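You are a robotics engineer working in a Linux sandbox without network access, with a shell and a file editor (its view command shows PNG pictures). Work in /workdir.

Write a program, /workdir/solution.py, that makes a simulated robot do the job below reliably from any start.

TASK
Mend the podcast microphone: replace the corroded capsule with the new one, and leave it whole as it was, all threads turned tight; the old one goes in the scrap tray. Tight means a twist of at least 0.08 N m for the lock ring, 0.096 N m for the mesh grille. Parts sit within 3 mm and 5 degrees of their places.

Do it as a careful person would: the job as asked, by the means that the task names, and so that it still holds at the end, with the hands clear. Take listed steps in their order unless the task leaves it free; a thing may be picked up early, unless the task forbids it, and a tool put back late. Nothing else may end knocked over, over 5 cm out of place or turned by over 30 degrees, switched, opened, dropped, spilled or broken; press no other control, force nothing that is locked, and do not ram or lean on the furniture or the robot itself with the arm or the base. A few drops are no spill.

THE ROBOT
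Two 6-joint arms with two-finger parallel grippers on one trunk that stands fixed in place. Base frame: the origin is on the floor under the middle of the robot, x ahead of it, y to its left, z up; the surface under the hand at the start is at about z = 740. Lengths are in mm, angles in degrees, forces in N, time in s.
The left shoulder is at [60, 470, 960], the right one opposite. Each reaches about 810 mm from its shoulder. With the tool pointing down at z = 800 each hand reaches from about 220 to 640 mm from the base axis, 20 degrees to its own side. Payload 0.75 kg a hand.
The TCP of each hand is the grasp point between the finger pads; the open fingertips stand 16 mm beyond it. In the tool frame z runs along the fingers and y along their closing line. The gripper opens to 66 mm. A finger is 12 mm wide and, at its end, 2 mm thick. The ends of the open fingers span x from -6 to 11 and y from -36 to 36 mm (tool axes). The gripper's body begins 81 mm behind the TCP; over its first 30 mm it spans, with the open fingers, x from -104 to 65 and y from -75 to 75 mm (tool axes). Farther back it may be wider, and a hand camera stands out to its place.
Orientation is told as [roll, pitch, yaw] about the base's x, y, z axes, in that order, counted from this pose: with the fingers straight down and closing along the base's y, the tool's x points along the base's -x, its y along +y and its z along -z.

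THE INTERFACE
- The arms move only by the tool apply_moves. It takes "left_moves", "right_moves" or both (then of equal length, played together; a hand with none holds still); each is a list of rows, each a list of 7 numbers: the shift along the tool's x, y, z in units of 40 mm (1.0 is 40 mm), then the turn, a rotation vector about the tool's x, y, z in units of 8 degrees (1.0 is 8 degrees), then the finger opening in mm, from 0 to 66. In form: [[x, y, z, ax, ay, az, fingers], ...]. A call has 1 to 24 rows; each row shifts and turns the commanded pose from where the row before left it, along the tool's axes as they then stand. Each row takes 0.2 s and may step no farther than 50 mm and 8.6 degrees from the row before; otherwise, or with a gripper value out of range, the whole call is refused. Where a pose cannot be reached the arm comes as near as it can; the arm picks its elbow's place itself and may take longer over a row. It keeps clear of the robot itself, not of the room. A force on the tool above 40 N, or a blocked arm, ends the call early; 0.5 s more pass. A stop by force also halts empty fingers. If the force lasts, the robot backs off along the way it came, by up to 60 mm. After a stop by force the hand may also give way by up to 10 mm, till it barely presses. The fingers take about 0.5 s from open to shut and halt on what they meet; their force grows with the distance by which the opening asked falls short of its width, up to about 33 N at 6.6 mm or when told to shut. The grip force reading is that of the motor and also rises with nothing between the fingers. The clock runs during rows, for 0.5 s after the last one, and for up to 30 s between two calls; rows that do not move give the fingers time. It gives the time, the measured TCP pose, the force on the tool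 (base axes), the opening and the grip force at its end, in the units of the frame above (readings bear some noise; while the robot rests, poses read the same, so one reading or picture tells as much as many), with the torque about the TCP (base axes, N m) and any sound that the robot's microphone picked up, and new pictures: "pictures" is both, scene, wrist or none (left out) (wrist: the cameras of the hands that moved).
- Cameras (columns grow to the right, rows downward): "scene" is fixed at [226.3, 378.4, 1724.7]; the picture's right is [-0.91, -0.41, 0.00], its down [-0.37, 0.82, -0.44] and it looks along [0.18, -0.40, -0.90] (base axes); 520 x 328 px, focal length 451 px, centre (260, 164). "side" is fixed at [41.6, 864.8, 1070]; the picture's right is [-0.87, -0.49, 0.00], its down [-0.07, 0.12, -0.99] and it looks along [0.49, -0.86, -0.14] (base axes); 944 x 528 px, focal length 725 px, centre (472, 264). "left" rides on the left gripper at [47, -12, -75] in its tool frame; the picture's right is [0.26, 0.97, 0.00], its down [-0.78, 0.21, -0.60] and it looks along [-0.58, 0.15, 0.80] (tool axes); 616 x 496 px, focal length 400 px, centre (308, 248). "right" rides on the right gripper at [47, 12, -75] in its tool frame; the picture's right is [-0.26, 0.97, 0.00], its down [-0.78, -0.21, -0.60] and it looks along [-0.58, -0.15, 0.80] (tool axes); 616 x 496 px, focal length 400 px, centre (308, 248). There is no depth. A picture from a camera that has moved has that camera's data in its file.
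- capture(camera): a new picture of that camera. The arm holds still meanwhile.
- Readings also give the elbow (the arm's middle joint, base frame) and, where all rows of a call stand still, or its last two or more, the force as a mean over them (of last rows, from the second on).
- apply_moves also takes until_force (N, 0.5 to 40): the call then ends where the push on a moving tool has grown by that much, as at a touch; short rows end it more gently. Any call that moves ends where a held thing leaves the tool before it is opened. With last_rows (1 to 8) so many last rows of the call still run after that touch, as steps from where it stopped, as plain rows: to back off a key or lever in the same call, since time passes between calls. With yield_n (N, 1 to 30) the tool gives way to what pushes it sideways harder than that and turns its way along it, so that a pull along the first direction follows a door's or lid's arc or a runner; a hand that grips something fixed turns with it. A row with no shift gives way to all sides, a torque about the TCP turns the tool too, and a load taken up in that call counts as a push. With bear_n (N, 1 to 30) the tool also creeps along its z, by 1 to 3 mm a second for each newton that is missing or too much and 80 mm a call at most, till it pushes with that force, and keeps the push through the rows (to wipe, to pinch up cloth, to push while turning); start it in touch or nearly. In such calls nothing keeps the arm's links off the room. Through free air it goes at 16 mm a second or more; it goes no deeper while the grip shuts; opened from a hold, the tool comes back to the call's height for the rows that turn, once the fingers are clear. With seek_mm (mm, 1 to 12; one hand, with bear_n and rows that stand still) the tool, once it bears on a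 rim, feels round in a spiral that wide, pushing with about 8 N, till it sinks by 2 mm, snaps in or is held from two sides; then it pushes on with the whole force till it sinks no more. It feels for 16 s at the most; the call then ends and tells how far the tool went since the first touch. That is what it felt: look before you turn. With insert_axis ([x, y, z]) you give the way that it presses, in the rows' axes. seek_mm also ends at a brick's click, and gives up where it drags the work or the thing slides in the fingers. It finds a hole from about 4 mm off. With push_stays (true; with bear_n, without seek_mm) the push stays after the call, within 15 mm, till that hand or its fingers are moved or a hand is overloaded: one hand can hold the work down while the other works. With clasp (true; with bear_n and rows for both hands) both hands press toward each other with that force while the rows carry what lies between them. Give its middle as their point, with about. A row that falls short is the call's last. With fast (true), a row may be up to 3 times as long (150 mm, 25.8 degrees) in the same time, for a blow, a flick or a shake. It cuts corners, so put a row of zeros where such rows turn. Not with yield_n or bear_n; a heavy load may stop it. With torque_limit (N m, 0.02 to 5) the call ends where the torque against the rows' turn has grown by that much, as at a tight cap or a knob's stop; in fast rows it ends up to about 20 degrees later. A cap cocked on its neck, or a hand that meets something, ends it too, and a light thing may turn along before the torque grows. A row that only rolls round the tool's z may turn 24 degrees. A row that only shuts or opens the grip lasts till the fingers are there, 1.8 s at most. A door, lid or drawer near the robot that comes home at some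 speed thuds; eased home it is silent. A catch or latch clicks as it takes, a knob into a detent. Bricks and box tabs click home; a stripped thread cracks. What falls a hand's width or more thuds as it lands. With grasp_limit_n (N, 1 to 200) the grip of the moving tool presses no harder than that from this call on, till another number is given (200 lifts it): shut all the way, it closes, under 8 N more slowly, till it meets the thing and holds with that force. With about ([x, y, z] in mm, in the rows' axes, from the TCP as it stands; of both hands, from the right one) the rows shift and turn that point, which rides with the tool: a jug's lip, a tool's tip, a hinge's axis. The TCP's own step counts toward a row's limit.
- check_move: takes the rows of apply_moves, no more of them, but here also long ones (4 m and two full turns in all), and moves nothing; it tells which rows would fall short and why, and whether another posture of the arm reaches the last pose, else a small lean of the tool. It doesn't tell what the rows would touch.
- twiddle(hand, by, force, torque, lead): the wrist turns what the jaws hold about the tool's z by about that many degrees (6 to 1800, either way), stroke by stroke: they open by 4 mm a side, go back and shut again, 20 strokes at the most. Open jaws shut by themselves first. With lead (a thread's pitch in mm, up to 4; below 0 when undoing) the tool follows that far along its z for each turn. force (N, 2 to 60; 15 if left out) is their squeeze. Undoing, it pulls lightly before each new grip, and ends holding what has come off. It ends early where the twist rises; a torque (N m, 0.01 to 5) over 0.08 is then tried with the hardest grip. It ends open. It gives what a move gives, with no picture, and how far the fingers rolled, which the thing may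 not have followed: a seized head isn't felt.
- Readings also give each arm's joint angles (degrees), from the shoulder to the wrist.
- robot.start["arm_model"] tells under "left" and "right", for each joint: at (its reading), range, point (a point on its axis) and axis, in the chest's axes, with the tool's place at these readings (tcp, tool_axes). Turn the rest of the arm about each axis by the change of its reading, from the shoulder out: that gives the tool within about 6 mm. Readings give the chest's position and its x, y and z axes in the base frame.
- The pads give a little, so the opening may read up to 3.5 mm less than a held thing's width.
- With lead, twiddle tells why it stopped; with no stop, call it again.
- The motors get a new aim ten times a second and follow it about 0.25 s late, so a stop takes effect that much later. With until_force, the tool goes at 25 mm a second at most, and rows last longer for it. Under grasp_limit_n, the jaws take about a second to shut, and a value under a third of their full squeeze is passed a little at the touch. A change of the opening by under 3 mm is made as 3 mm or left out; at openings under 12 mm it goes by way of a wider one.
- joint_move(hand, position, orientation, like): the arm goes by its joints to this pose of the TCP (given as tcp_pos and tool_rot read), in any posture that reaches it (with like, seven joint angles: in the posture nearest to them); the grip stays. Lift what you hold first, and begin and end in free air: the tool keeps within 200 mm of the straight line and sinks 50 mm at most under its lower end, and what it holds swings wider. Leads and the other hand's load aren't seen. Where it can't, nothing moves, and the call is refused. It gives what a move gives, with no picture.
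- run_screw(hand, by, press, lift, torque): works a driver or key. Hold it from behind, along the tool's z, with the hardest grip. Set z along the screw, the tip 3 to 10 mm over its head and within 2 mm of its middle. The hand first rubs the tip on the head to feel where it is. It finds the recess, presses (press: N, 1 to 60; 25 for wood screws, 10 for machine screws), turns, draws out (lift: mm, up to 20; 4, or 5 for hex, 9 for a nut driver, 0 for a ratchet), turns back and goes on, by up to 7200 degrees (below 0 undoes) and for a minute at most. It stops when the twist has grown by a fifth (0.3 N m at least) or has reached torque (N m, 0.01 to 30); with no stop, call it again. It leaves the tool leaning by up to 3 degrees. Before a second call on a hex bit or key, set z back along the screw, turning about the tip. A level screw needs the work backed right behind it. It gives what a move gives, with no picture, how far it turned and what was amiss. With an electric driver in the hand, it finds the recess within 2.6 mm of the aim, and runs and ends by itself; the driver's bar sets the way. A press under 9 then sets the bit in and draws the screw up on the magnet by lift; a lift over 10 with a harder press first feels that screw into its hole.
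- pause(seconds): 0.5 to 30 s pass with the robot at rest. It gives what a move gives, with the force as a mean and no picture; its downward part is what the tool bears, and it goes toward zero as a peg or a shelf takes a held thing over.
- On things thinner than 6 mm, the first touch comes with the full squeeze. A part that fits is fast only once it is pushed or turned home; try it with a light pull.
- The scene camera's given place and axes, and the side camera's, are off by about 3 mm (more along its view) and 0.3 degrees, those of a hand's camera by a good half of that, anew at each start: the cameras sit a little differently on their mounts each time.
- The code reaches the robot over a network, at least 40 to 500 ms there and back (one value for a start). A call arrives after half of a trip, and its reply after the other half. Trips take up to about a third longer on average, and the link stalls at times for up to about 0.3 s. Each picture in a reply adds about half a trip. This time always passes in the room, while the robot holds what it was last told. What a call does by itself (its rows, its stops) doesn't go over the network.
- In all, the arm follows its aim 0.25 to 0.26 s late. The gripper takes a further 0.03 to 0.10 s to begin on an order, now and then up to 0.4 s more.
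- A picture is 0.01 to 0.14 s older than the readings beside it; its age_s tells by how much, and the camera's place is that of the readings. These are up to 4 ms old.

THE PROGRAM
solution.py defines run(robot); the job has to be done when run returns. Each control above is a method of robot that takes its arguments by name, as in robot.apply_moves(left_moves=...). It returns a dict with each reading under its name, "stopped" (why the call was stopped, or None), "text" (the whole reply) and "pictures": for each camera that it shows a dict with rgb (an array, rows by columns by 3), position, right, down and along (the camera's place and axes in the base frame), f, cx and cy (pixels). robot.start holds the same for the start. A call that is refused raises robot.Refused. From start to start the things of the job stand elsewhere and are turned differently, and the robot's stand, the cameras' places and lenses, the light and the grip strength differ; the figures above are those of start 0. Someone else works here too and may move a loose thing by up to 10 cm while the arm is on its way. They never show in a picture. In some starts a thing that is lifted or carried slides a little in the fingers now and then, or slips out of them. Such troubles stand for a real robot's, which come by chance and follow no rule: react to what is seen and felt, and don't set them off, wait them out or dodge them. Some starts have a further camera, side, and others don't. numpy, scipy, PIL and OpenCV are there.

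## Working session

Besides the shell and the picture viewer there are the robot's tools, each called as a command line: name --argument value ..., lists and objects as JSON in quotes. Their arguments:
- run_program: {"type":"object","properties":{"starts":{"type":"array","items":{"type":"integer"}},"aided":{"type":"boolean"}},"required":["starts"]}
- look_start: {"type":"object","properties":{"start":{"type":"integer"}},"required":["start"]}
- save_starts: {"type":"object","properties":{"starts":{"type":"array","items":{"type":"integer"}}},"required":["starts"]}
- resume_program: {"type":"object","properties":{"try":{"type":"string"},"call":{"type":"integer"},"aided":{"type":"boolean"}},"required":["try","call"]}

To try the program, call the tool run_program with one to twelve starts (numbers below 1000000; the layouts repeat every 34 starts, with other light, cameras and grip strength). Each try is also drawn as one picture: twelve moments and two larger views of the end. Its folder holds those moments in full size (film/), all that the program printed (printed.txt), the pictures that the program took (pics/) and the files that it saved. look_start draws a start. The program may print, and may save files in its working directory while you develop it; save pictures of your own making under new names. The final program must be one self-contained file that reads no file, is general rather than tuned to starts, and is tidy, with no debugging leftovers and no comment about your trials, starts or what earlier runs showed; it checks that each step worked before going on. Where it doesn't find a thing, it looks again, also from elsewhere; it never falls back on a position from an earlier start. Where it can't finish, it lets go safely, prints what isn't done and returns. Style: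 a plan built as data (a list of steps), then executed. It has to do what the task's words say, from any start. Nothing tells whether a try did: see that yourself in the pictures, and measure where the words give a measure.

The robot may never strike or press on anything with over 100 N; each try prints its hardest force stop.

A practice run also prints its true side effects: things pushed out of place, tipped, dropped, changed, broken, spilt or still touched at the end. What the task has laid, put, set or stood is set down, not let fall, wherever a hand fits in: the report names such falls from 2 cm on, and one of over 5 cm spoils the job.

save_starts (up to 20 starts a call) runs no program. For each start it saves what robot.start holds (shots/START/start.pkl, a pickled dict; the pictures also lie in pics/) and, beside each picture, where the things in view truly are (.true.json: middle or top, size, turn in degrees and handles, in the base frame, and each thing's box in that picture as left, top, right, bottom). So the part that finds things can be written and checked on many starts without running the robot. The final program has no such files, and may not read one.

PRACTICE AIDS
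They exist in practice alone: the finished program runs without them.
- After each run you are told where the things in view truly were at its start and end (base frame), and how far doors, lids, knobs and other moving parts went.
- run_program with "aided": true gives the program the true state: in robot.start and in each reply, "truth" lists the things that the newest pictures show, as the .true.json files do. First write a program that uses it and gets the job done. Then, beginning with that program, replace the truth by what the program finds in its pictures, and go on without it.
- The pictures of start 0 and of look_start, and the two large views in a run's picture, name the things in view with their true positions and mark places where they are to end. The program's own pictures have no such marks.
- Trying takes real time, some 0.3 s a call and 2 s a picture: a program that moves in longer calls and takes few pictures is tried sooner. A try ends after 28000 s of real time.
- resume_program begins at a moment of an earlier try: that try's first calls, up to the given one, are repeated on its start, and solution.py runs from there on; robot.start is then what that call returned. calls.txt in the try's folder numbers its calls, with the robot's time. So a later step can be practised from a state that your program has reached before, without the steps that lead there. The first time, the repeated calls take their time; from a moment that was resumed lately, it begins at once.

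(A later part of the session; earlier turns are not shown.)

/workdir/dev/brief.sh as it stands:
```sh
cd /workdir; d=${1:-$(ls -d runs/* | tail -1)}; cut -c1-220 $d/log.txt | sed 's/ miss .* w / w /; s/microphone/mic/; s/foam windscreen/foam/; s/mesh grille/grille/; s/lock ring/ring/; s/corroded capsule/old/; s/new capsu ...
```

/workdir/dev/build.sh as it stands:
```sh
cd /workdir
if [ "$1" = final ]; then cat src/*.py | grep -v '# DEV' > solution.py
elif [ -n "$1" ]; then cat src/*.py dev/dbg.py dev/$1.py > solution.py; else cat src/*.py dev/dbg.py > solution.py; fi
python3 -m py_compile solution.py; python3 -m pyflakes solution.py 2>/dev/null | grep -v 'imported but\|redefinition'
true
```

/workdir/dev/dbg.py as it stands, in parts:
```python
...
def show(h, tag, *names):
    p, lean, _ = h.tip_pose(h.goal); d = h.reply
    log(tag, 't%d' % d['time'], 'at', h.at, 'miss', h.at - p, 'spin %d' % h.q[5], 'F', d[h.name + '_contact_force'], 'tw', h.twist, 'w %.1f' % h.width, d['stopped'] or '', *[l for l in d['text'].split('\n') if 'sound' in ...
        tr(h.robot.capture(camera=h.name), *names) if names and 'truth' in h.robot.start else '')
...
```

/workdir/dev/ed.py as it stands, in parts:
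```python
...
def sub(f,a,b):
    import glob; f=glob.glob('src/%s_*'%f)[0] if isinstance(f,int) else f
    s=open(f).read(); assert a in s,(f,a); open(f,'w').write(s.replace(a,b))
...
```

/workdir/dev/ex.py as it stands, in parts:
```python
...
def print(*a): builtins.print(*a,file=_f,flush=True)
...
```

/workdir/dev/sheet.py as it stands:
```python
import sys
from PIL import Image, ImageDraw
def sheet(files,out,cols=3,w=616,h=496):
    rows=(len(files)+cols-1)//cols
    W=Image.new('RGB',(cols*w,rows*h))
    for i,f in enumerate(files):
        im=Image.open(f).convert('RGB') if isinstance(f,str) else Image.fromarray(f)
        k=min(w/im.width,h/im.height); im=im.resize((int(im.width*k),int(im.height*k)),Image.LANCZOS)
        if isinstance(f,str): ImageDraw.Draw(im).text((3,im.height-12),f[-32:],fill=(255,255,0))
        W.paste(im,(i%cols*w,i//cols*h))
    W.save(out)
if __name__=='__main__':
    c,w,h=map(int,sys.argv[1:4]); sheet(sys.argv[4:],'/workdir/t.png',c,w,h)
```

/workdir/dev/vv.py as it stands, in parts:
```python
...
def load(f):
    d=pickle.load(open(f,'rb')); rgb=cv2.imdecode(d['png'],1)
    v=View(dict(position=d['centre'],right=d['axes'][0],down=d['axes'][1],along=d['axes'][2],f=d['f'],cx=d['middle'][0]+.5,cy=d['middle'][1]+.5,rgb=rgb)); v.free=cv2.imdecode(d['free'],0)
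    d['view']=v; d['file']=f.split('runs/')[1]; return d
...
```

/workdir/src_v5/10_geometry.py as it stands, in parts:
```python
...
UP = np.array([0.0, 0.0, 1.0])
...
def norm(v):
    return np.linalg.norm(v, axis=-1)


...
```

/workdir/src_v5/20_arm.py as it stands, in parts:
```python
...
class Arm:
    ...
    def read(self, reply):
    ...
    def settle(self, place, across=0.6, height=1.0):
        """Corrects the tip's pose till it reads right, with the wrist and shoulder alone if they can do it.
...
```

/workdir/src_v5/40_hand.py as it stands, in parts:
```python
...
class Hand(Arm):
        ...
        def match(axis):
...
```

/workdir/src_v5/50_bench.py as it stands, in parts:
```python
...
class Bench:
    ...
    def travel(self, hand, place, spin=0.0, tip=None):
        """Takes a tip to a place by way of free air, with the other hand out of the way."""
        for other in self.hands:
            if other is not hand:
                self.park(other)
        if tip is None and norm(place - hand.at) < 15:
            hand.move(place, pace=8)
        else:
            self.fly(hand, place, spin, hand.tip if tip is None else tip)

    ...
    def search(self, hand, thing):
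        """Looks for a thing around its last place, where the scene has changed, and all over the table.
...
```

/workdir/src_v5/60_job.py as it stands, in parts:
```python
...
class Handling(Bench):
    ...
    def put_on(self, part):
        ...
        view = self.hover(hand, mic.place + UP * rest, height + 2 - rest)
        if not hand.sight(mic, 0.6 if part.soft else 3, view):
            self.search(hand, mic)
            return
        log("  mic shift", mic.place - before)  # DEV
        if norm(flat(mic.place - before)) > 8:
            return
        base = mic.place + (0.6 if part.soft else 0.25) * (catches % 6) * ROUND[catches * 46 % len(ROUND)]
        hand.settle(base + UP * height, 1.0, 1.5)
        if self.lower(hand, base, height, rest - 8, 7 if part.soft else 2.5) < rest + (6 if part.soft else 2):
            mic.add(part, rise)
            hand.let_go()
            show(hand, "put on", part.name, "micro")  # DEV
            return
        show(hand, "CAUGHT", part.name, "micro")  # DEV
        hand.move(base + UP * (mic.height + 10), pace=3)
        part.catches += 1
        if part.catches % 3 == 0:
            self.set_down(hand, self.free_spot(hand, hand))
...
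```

```bash
cd /workdir; md5sum solution.py dev/final_063.py; tail -62 runs/066_start20031/calls.txt | tr '\n' ';' | cut -c1-2500; echo; ls runs/066_start20031/pics/*.png | tail -22 | xargs -n1 basename | tr '\n' ' '; P=runs/066_start20031/pics; python3 dev/sheet.py 4 400 322 $(ls $P/*.png | tail -20 | head -12)
```

```text
84091d709dd05542b3efd12fbdeb6f13  solution.py
84091d709dd05542b3efd12fbdeb6f13  dev/final_063.py
543 884.6 s capture;544 888.7 s apply_moves;545 888.8 s capture;546 890.8 s apply_moves;547 892.2 s apply_moves;548 895.4 s apply_moves;549 896.6 s apply_moves;550 897.5 s apply_moves;551 898.7 s apply_moves;552 899.9 s apply_moves;553 900.7 s apply_moves;554 902.0 s apply_moves;555 902.1 s capture;556 905.3 s apply_moves;557 908.9 s apply_moves;558 909.0 s capture;559 911.9 s apply_moves;560 912.0 s capture;561 913.7 s apply_moves;562 915.3 s apply_moves;563 916.9 s apply_moves;564 918.9 s apply_moves;565 919.7 s joint_move;566 921.9 s apply_moves;567 922.0 s capture;568 926.2 s apply_moves;569 929.0 s apply_moves;570 929.1 s capture;571 930.9 s apply_moves;572 932.5 s apply_moves;573 934.0 s apply_moves;574 935.6 s apply_moves;575 937.2 s apply_moves;576 938.8 s apply_moves;577 940.2 s apply_moves;578 941.4 s apply_moves;579 942.6 s apply_moves;580 943.8 s apply_moves;581 945.0 s apply_moves;582 946.3 s apply_moves;583 947.5 s apply_moves;584 950.8 s apply_moves;585 952.6 s apply_moves;586 952.6 s capture;587 954.9 s apply_moves;588 958.7 s apply_moves;589 958.8 s capture;590 959.9 s apply_moves;591 961.1 s apply_moves;592 962.2 s apply_moves;593 963.4 s apply_moves;594 964.6 s apply_moves;595 965.8 s apply_moves;596 967.0 s apply_moves;597 968.1 s apply_moves;598 969.3 s apply_moves;599 970.5 s apply_moves;600 971.3 s apply_moves;601 972.6 s apply_moves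;602 972.7 s capture;603 976.4 s apply_moves;604 981.8 s apply_moves;

475_left.png 482_left.png 486_left.png 505_left.png 507_left.png 519_left.png 521_left.png 531_left.png 534_left.png 551_left.png 553_left.png 594_left.png 597_left.png 599_left.png 610_left.png 613_left.png 615_left.png 622_left.png 625_left.png 642_left.png 645_left.png 658_left.png 
```

View /workdir/t.png

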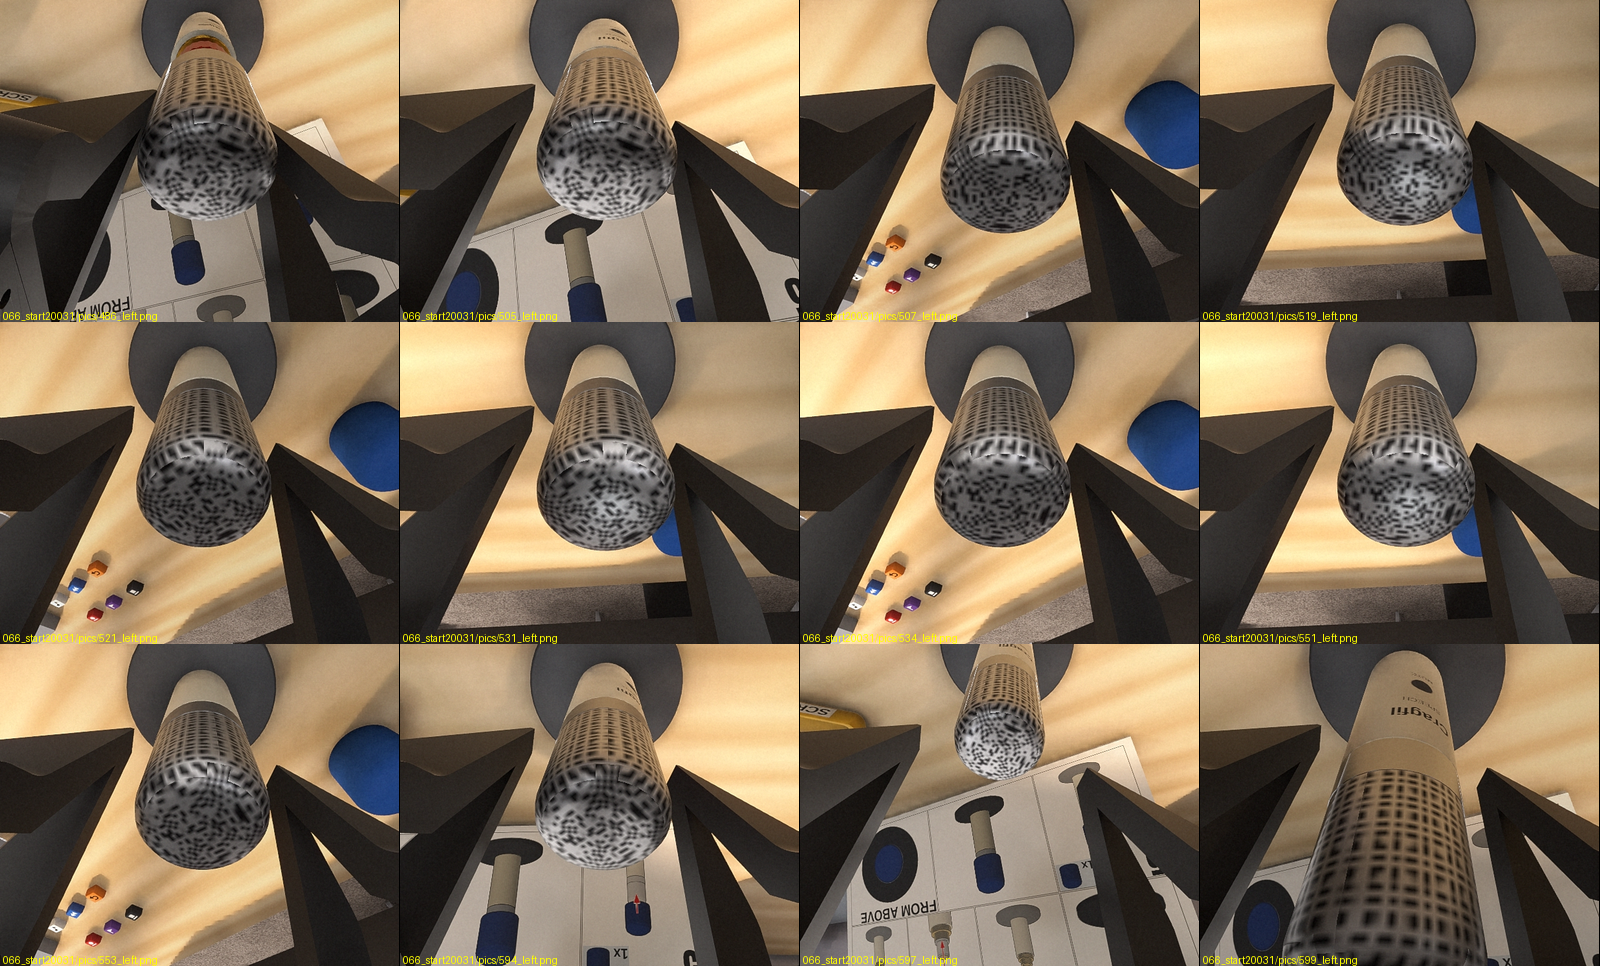

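```bash
cd /workdir; P=runs/066_start20031/pics; python3 dev/sheet.py 3 400 322 $P/613_left.png $P/615_left.png $P/622_left.png $P/625_left.png $P/642_left.png $P/645_left.png; for n in 615 622 625 642; do python3 -c "
import json;d=json.load(open('$P/${n}_left.json'));print($n,{k:d[k] for k in d if k in('position','along','right','time')})"; done; cat src/10_geometry.py | head -80
```

```text
615 {'position': [324.4, 108.9, 856.1], 'right': [0.6419, 0.766, 0.0362], 'along': [0.4845, -0.3685, -0.7935]}
622 {'position': [323.4, 105.4, 884.0], 'right': [0.6413, 0.7669, 0.0285], 'along': [0.482, -0.3736, -0.7925]}
625 {'position': [466.7, 141.7, 1023.1], 'right': [0.3814, 0.9242, 0.0196], 'along': [0.5857, -0.2251, -0.7787]}
642 {'position': [468.3, 145.4, 1026.8], 'right': [0.379, 0.9251, 0.0221], 'along': [0.5859, -0.2214, -0.7795]}
"""Mend the podcast microphone: take it apart, swap the capsule, put it together again.

Lengths are in mm, angles in degrees, forces in N and torques in N m.
"""
import copy
import itertools

import cv2
import numpy as np
from scipy.spatial.transform import Rotation

UP = np.array([0.0, 0.0, 1.0])
TABLE_Z = 740.0
FINGERS_DOWN = np.diag([-1.0, 1.0, -1.0])


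class Trouble(Exception):
    """A mishap after which a step can be taken up again."""


class Failure(Exception):
    """The job cannot be finished."""


def tries(count, failure):
    """Runs a loop that many times, and then gives up."""
    yield from range(count)
    raise Failure(failure)


# ---------------------------------------------------------------- geometry

def norm(v):
    return np.linalg.norm(v, axis=-1)


def unit(v):
    return v / np.maximum(norm(v), 1e-12)[..., None]


def flat(v):
    """The level part of a vector."""
    return np.asarray(v, float) * [1, 1, 0]


def turned(vector):
    """Rotation matrix of a rotation vector."""
    return cv2.Rodrigues(np.radians(np.asarray(vector, float)))[0]


def turn_of(matrix):
    """Rotation vector of a rotation matrix."""
    return np.degrees(Rotation.from_matrix(matrix).as_rotvec())


def angle(a, b):
    return np.degrees(np.arctan2(norm(np.cross(a, b)), a @ b))


def swing(a, b):
    """The least rotation that takes direction a to direction b."""
    return turned(unit(np.cross(a, b) + [1e-9, 0, 0]) * angle(a, b))
```

View /workdir/t.png

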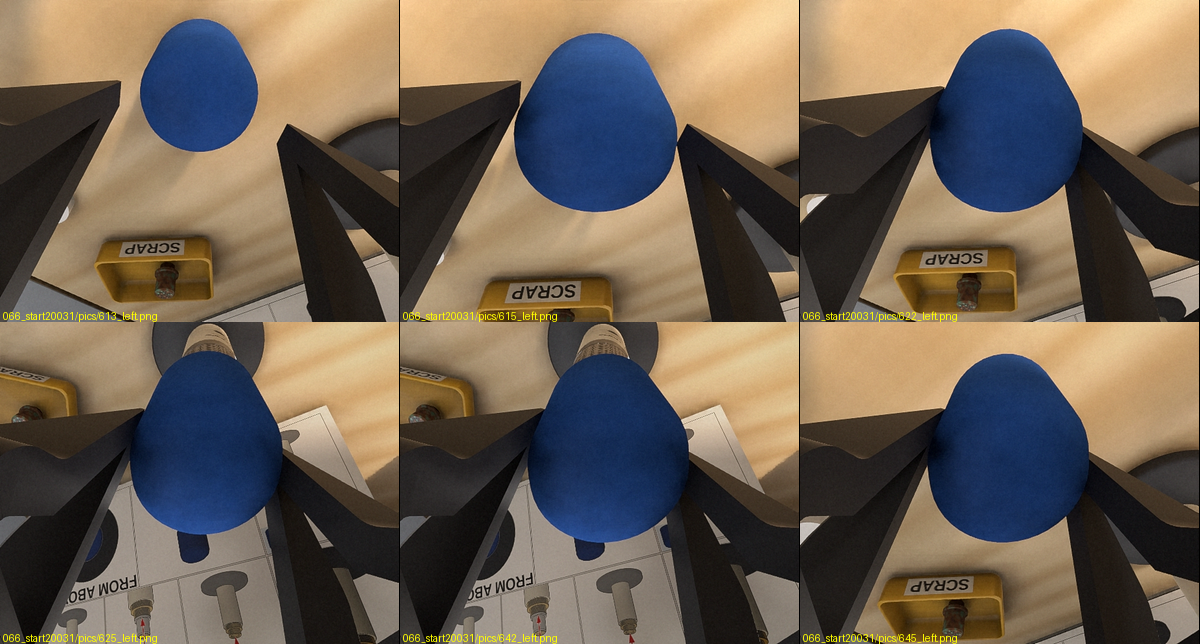

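```bash
cd /workdir; grep -n "travel(" src/*.py | cut -c1-170; ls runs/0[56]*/log.txt | wc -l; python3 - <<'E'
import glob,re,numpy as np,collections
R=collections.defaultdict(list)
for f in sorted(glob.glob('/workdir/runs/0[456]*/log.txt'))[-110:]:
    t=None;k=0
    for l in open(f):
        m=re.match(r'way (.*) (left|right) (-?\d+) cramp',l)
        if m: t=int(m[3]);k=0
        m=re.match(r'\s+#\d+ hold (.*?) \[(.*?)\] \[(.*?)\] d .* score (\S+)',l)
        if m and t is not None and t>=0:
            a=list(map(float,m[3].split())); k+=1
            R[m[1],min(k,3)].append((-np.degrees(np.arcsin(np.radians(a[0])))-t,a[1],t))
for k in sorted(R):
    a=np.array(R[k]); print(k,len(a),'dtilt pct',np.percentile(a[:,0],[2,10,50,90,98]).round(1),'side',np.percentile(a[:,1],[2,50,98]).round(1),'tilts',dict(collections.Counter(a[:,2].astype(int).tolist())))
E
```

```text
src/50_bench.py:123:    def travel(self, hand, place, spin=0.0, tip=None):
src/50_bench.py:207:                    self.travel(hand, station, spin, tip)
src/60_job.py:21:        self.travel(hand, target + UP * part.headroom, spin, part.tip(tilt, inset))
src/60_job.py:76:            self.travel(hand, place + UP * height, self.stance(hand, hand.held, place)[1])
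src/60_job.py:166:                self.travel(hand, self.target(part) + UP * part.headroom, spin, part.tip(10))
src/60_job.py:309:                self.travel(hand, station, tip=self.foam.tip(5))
45
('corroded capsule', 1) 76 dtilt pct [-2.2 -1.3 -0.3  1.   2.5] side [-0.2  0.   0.2] tilts {35: 5, 25: 11, 0: 37, 20: 7, 5: 4, 10: 7, 30: 3, 15: 2}
('corroded capsule', 2) 34 dtilt pct [-2.8 -1.7 -0.6  1.   1.3] side [-0.3 -0.1  0.2] tilts {20: 6, 0: 11, 5: 4, 10: 5, 30: 3, 25: 3, 15: 2}
('foam windscreen', 1) 420 dtilt pct [-1.1 -0.7 -0.1  0.9  2.7] side [-0.7 -0.1  0.5] tilts {5: 19, 0: 385, 10: 15, 15: 1}
('foam windscreen', 2) 211 dtilt pct [-0.6 -0.3  0.3  1.6  3.3] side [-1.2 -0.1  0.8] tilts {0: 201, 5: 7, 15: 1, 10: 2}
('foam windscreen', 3) 157 dtilt pct [-25.  -13.7  -2.6   1.6   4.3] side [-1.2 -0.4  0.7] tilts {0: 145, 5: 12}
('lock ring', 1) 127 dtilt pct [-1.4 -1.2 -0.6  0.1  0.7] side [-0.1  0.   0.1] tilts {0: 126, 15: 1}
('lock ring', 2) 53 dtilt pct [-1.3 -1.  -0.3  0.6  1. ] side [-0.3 -0.1  0.1] tilts {0: 52, 15: 1}
('lock ring', 3) 9 dtilt pct [-0.3 -0.3  1.1 11.5 12.2] side [-0.4 -0.2  0.2] tilts {0: 9}
('mesh grille', 1) 139 dtilt pct [-1.3 -0.4  0.   0.6  1.1] side [-0.5  0.1  0.6] tilts {0: 138, 20: 1}
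('mesh grille', 2) 62 dtilt pct [-13.7  -0.6   0.1   0.9   1.6] side [-0.8  0.1  1.4] tilts {0: 61, 20: 1}
('mesh grille', 3) 16 dtilt pct [-24.2 -21.9   0.3   3.5   4.8] side [-0.2  0.2  0.9] tilts {0: 16}
('new capsule', 1) 103 dtilt pct [-1.  -0.6  0.   0.7  1.4] side [-0.2  0.   0.3] tilts {0: 53, 5: 7, 10: 14, 35: 9, 25: 3, 20: 4, 15: 9, 30: 4}
('new capsule', 2) 76 dtilt pct [-10.7  -0.6   0.    0.7   1.1] side [-0.4  0.   0.4] tilts {0: 45, 5: 7, 10: 12, 35: 5, 15: 3, 20: 2, 25: 2}
('new capsule', 3) 18 dtilt pct [-9.3 -9.2 -0.3  0.4  1.2] side [-0.6 -0.1  0.4] tilts {35: 13, 0: 5}
```

```bash
cd /workdir; cat dev/lg.sh dev/sum.sh; python3 - <<'E'
import glob,re,numpy as np,collections
for f in sorted(glob.glob('/workdir/runs/0[456]*/log.txt')):
    T=open(f).read()
    i=T.find('== push the foam')
    if i<0: continue
    S=T[i:]; n=S.count('CAUGHT'); m=re.search(r'(put on|CAUGHT) t\d+ at \[(.*?)\].*?spin (-?\d+)',S)
    if not m: continue
    at=np.array(m[2].split(),float); sh=re.findall(r'mic shift \[(.*?)\]',S)
    print(f.split('/')[3][:3]+f.split('/')[3][9:],'r%d'%np.hypot(at[0]-60,at[1]-470),'c%d'%n,'s'+m[3],'SL' if 'SLIP' in S else '',end=' | ')
E
```

```text
# lg.sh run_start 'from-regex' n
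cd /workdir; sh dev/brief.sh runs/$1 | grep -v '  down\|  settle' | sed -n "/$2/,\$p" | sed 's/ d \[[^]]*\]//; s/ dbt [0-9.]*//; s/\([0-9][0-9]\)\.[0-9]\([] ]\)/\1\2/g; s/; the commanded.*one//' | cut -c1-150 | head -${3:-40}
cd /workdir; n=$(ls -d runs/* | tail -1 | cut -d/ -f2 | cut -d_ -f1); for d in $(ls -d runs/${1:-$n}_* | sort -V); do echo "## $d $(tail -1 $d/calls.txt)"; sh dev/brief.sh $d | grep -E 'STOPPED|SLIPPED|FELL|CAUGHT|TROUBLE|RETRY|stroke 0\.[0-9]*[1-9]|^rise|ODD|^way.*(right|cramp 0.[1-9]|cramp 1)' | sed 's/; the commanded pose is now the measured one//; s/^\(stroke [0-9.]* left [0-9.]*\) .*/\1/; s/^CAUGHT.* T \([a-z]*\) .*/CAUGHT \1/; s/^STOPPED.*torque.*/tq/; /^STOPPED.* w [45][0-9].*left the tool *$/d' | cut -c1-200 | awk '/^rise|^stroke|^CAUGHT|^way|^tq/{printf "%s; ",$0; next}{print}'; echo; done
04016 r539 c6 s0  | 04017 r553 c0 s0  | 04018 r507 c0 s0  | 04019 r544 c0 s0  | 04020 r505 c0 s0  | 04021 r549 c2 s0  | 04022 r509 c0 s0  | 04023 r504 c0 s0  | 04024 r468 c0 s0  | 04025 r507 c0 s0  | 04026 r500 c0 s0  | 04027 r439 c0 s0  | 046100 r579 c7 s0  | 04651 r574 c1 s131  | 04652 r504 c0 s0  | 04653 r543 c2 s0  | 04654 r513 c0 s0  | 04655 r542 c6 s0  | 04656 r509 c0 s0  | 047100 r548 c3 s0  | 04716 r542 c2 s0  | 04753 r543 c29 s0  | 04755 r544 c0 s0  | 049100 r554 c5 s0 SL | 04916 r542 c8 s0 SL | 04953 r543 c7 s0 SL | 04955 r545 c5 s0 SL | 050100 r551 c2 s0  | 05016 r542 c1 s0  | 0502 r542 c1 s0  | 05041 r484 c1 s0  | 05053 r546 c6 s0  | 05055 r540 c3 s0  | 05165 r545 c1 s0 SL | 05166 r547 c0 s0 SL | 05168 r516 c0 s0  | 05169 r496 c0 s0  | 05171 r573 c0 s0  | 05173 r572 c3 s-1  | 05276 r542 c1 s0  | 05278 r553 c0 s0  | 05279 r529 c0 s0  | 05280 r518 c0 s0  | 05281 r533 c0 s0  | 05348 r473 c0 s0  | 05382 r473 c0 s0  | 05383 r527 c0 s0  | 05384 r539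 c0 s0  | 05385 r575 c0 s0  | 05386 r508 c0 s0  | 05387 r546 c0 s0  | 05388 r504 c0 s0  | 05389 r542 c1 s0  | 05390 r511 c0 s0  | 05391 r507 c0 s0  | 05392 r466 c0 s0  | 05488 r503 c0 s0  | 0621023 r576 c0 s0  | 0621040 r505 c0 s0  | 0621041 r540 c1 s0 SL | 0621048 r478 c0 s0  | 0621049 r544 c8 s0  | 
```

```bash
cd /workdir; cat dev/ed.py; python3 - <<'E'
exec(open('/workdir/dev/ed.py').read())
sub(50,"if tip is None and norm(place - hand.at) < 15:","if tip is None and norm(place - hand.at) < 15 and abs(spin - hand.goal[5]) < 6:")
sub(60,"""        hand.settle(base + UP * height, 1.0, 1.5)
""","""        hand.settle(base + UP * height, 1.0, 1.5)
        show(hand, "over base %s q %s" % (base, hand.q), part.name, "micro")  # DEV
""")
E
sh dev/build.sh; sh dev/lg.sh 062_start1049 'push the foam' 60
```

```text
import os; os.chdir('/workdir')
def sub(f,a,b):
    import glob; f=glob.glob('src/%s_*'%f)[0] if isinstance(f,int) else f
    s=open(f).read(); assert a in s,(f,a); open(f,'w').write(s.replace(a,b))
def between(f,a,b,new):
    import glob; f=glob.glob('src/%s_*'%f)[0] if isinstance(f,int) else f
    s=open(f).read(); i=s.index(a); j=s.index(b,i+1) if b else len(s); open(f,'w').write(s[:i]+new+s[j:])
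== push the foam on t1259
way foam left 0 cramp 0.00
  #113 see foam [411 160 742] score 0.95
  #114 see foam [411 160 742] score 0.93
forced high grip
STOPPED t1281 at [411 161 761] w 49 stopped in row 3 (left hand): the held thing left the tool 
grip foam t1282 at [411 161 761] w 49  
  #115 hold foam [2.6 0.5 60] [-1.2 -0.1] score 0.89
ODD slid 1.1 deg 18 mm t1285 at [410 161 790] w 49  T foam 412 163 799 y3 t0
  #116 hold foam [2.7 0.5 60] [-0.9 -0.1] score 0.91
  #117 see mic [542 220 742] score 0.68
  mic shift [-0.1 0.4 -0.0]
CAUGHT t1311 at [543 220 877] w 49  T foam 543 221 916 y17 t1 | micro 543 221 796 y-93 t0
  #118 hold foam [2.1 0.6 49] [-0.4 -0.3] score 0.85
ODD slid 0.5 deg 10 mm t1318 at [542 220 907] w 49  T foam 542 220 946 y17 t1
  #119 see mic [542 221 742] score 0.67
  mic shift [-0.2 0.2 -0.0]
CAUGHT t1331 at [542 221 884] w 49  T foam 541 222 916 y18 t3 | micro 543 221 796 y-93 t0
  #120 hold foam [1.5 0.6 45] [1.5 -0.3] score 0.82
ODD slid 1.9 deg 4.1 mm t1337 at [540 221 906] w 49  T foam 541 222 938 y18 t3
  #121 see mic [542 221 741] score 0.72
  mic shift [-0.4 0.2 -0.2]
CAUGHT t1358 at [543 220 878] w 49  T foam 543 221 916 y18 t1 | micro 543 221 796 y-93 t0
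spot [534 366 740] [0.0 0.0 1.0] cramp 0.00 1
  #122 hold foam [1.8 0.3 35] [2.6 0.0] score 0.87
ODD slid 1.1 deg 9.8 mm t1370 at [532 365 776] w 49  T foam 532 365 816 y34 t2
  #123 see foam [536 363 740] score 0.96
set down t1384 at [537 364 750] w 66  T foam 537 364 769 y34 t0 | micro 543 221 796 y-93 t0
  #124 see mic [542 221 741] score 0.75
way foam left 0 cramp 0.00
  #125 see foam [536 364 740] score 0.95
  #126 see foam [536 364 740] score 0.93
STOPPED t1407 at [537 363 740] w 49 stopped in row 3 (left hand): the held thing left the tool 
grip foam t1408 at [537 363 740] w 49  
  #127 hold foam [3.2 0.4 41] [-0.8 -0.2] score 0.86
  #128 hold foam [3.2 0.5 41] [-0.9 -0.4] score 0.90
  #129 see mic [542 220 741] score 0.76
  mic shift [-0.3 -0.6 -0.1]
CAUGHT t1437 at [544 220 884] w 49  T foam 544 221 916 y18 t1 | micro 543 221 796 y-93 t0
  #130 hold foam [3.4 0.2 37] [-1.3 0.3] score 0.86
ODD slid 0.8 deg 4.3 mm t1443 at [544 220 911] w 49  T foam 544 221 943 y18 t1
  #131 see mic [542 220 742] score 0.66
  mic shift [0.2 -0.3 0.4]
CAUGHT t1466 at [541 220 869] w 54  T foam 540 221 900 y20 t7 | micro 543 221 796 y-93 t0
  #132 hold foam [2.0 -0.2 33] [3.4 0.0] score 0.76
ODD slid 4.7 deg 4.0 mm t1473 at [543 219 906] w 54  T foam 542 220 938 y20 t6
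  #133 hold foam [1.7 0.3 33] [4.1 -1.0] score 0.79
  #134 see mic [542 220 742] score 0.74
  mic shift [-0.2 -0.1 -0.3]
CAUGHT t1508 at [545 218 874] w 54  T foam 546 219 902 y19 t9 | micro 543 221 796 y-93 t0
spot [414 288 740] [0.0 0.0 1.0] cramp 0.00 1
  #135 hold foam [4.9 0.6 33] [-3.9 -1.0] score 0.86
ODD slid 8.0 deg 3.2 mm t1518 at [411 289 774] w 54  T foam 413 291 802 y48 t8
  #136 hold foam [5.0 0.6 33] [-4.1 -1.0] score 0.87
  #137 see foam [414 287 740] score 0.88
set down t1539 at [414 288 740] w 66  T foam 414 288 769 y45 t0 | micro 542 222 796 y-93 t0
  #138 see mic [541 222 741] score 0.76
way foam left 0 cramp 0.00
  #139 see foam [413 286 741] score 0.94
  #140 see foam [413 286 740] score 0.91
```

```bash
cd /workdir; show(){ sed -n "/$2/,\$p" runs/$1/log.txt | grep -E '  down|CAUGHT|put on|settle [0-9]' | sed 's/q-goal.*//' | cut -c1-170 | head -$3; }; show 062_start1049 '#129 see' 14; echo; for r in 053_start89 052_start76 053_start90 053_start85; do echo $r; sed -n '/== push the foam/,$p' runs/$r/log.txt | sed -n '/mic shift/,$p' | grep -E '  down|CAUGHT|put on' | cut -c1-170 | awk '/CAUGHT|put on/{print;exit} NR<8{print}'; done
```

```text
  settle 0 [3.0 1.0 -7.5] lean 0.16 
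  settle 1 [-1.5 0.1 -3.5] lean 0.63 
  settle 2 [0.4 0.1 1.7] lean 0.35 
  settle 3 [1.5 -0.9 -0.6] lean 0.35 
  settle 4 [0.7 -0.5 -0.8] lean 0.22 
  down 159 [1.0 0.3 157.8] [-0.1 -0.5] [1.5 0.3 3.5] [-0.0 0.0] 49.00
  down 155 [1.1 0.8 154.0] [-0.6 -0.9] [9.6 -4.6 0.9] [-0.1 -0.3] 49.30
  down 151 [-0.1 0.8 150.2] [-0.6 -1.3] [9.8 -3.6 -0.3] [0.1 -0.4] 49.00
  down 147 [-0.8 -1.4 145.3] [-0.2 -0.6] [-10.7 5.7 1.5] [0.1 -0.3] 49.30
  down 143 [0.7 -1.9 143.2] [-0.5 0.3] [-0.2 0.3 4.6] [-0.3 -0.2] 49.30
  down 139 [0.8 -1.6 142.6] [-0.9 1.1] [14.0 -7.6 3.1] [-0.8 0.3] 49.60
  down 135 [0.9 -1.6 142.6] [-1.3 2.0] [13.4 -6.3 5.5] [-1.0 0.4] 49.30
CAUGHT t1437 at [544.3 220.6 884.4] miss [1.8 -2.8 7.6] spin 0 F [13.4 -6.3 5.5] tw -0.06 w 49.3  T foam windscreen 544 221 916 y18 t1 | micro 543 221 796 y-93 t0
  settle 0 [-3.7 0.0 -10.3] lean 0.68 

053_start89
  down 159 [1.0 1.0 157.6] [-0.2 -0.3] [14.4 -12.3 2.3] [-0.2 -0.0] 50.40
  down 155 [1.3 0.7 154.8] [-0.8 -0.7] [13.6 -11.4 1.4] [-0.3 0.1] 50.40
  down 151 [-0.1 0.4 150.2] [-0.8 -0.8] [13.5 -11.2 0.9] [-0.2 -0.0] 50.40
  down 147 [0.3 0.2 146.0] [-0.9 -0.9] [-5.2 4.7 2.7] [-0.3 -0.0] 50.40
  down 143 [0.9 -1.1 142.9] [-1.4 -0.4] [4.2 -3.4 6.2] [-0.6 0.1] 51.10
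  down 139 [0.4 -0.8 142.6] [-1.6 0.0] [10.3 -8.9 2.3] [-0.5 0.0] 51.10
  down 135 [0.5 -0.9 142.5] [-1.9 0.5] [11.6 -9.9 4.5] [-0.6 0.1] 51.10
CAUGHT t1171 at [469.7 113.8 880.2] miss [2.1 -0.9 7.5] spin 0 F [11.6 -9.9 4.5] tw -0.05 w 51.1  T foam windscreen 468 113 912 y-30 t2 | micro 468 114 796 y-36 t0
052_start76
  down 159 [-1.3 -0.2 157.8] [0.4 -0.4] [-0.5 -0.8 4.0] [0.0 0.1] 50.20
  down 155 [-2.2 1.1 150.6] [1.5 -0.9] [-6.0 8.4 -0.6] [0.6 -0.5] 50.20
  down 151 [-0.7 1.0 146.8] [1.8 -1.4] [-4.8 7.6 -0.5] [0.6 -0.5] 50.20
  down 147 [0.3 -1.0 146.0] [1.7 -0.9] [-0.2 -2.2 3.8] [0.4 -0.2] 50.20
  down 143 [0.8 -1.6 143.6] [1.3 -0.1] [6.7 -12.7 3.2] [0.2 0.1] 50.50
  down 139 [0.7 -1.4 143.3] [0.9 0.6] [7.7 -14.2 4.6] [0.0 0.5] 50.50
  down 135 [0.8 -1.6 142.9] [0.5 1.4] [6.9 -13.0 5.3] [-0.1 0.8] 50.80
CAUGHT t1043 at [315.9 -8.7 881.1] miss [-0.1 -2.2 7.9] spin 0 F [6.9 -13.0 5.3] tw -0.11 w 50.8  T foam windscreen 315 -7 913 y-71 t2 | micro 315 -6 796 y-70 t0
053_start90
  down 159 [0.8 1.2 155.9] [-1.1 -1.2] [6.6 -8.8 2.1] [-0.2 -0.4] 50.00
  down 155 [2.0 0.4 152.8] [-2.1 -1.4] [1.2 -2.8 3.1] [-0.5 -0.2] 50.00
  down 151 [0.5 -0.3 147.8] [-2.3 -1.2] [2.2 -2.7 3.8] [-0.5 -0.2] 50.00
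  down 147 [0.6 -0.6 145.1] [-2.6 -0.9] [3.9 -5.0 5.4] [-0.6 -0.2] 50.30
  down 143 [-0.5 0.8 141.3] [-2.4 -1.4] [2.2 -1.9 3.4] [-0.5 -0.3] 51.50
  down 139 [-0.8 0.2 136.7] [-1.9 -1.4] [0.0 0.4 2.0] [-0.2 -0.4] 53.60
  down 135 [-0.8 0.3 132.8] [-1.5 -1.6] [1.4 -0.9 2.5] [-0.4 -0.4] 53.60
put on t906 at [379.1 70.0 844.4] miss [0.4 0.1 0.7] spin 0 F [-5.0 6.6 -1.2] tw 0.01 w 65.7  T foam windscreen 376 71 876 y-59 t0 | micro 375 72 796 y-58 t0
053_start85
  down 159 [0.1 -1.4 157.1] [0.0 0.2] [0.5 -0.7 2.2] [-0.2 0.0] 50.20
  down 155 [-1.2 -1.4 155.0] [0.6 0.9] [11.8 -10.2 0.5] [0.1 0.2] 50.20
  down 151 [-0.5 -2.1 153.0] [0.9 2.0] [11.6 -9.8 0.6] [-0.0 0.3] 50.20
  down 147 [-0.6 -0.3 147.1] [1.2 2.2] [13.2 -10.7 1.4] [0.0 0.1] 50.20
  down 143 [0.3 0.6 140.9] [1.0 1.9] [7.6 -6.3 2.0] [-0.2 0.4] 52.20
  down 139 [0.3 0.4 135.7] [0.9 1.7] [2.2 -1.7 3.0] [0.1 0.2] 53.80
  down 135 [0.6 0.2 133.1] [0.6 1.6] [0.0 -1.1 3.5] [0.1 0.4] 53.80
put on t865 at [498.0 97.1 848.6] miss [0.8 -1.1 3.5] spin 0 F [-9.6 6.5 -1.0] tw -0.03 w 65.6  T foam windscreen 497 100 876 y-104 t0 | micro 496 100 796 y-112 t0
```

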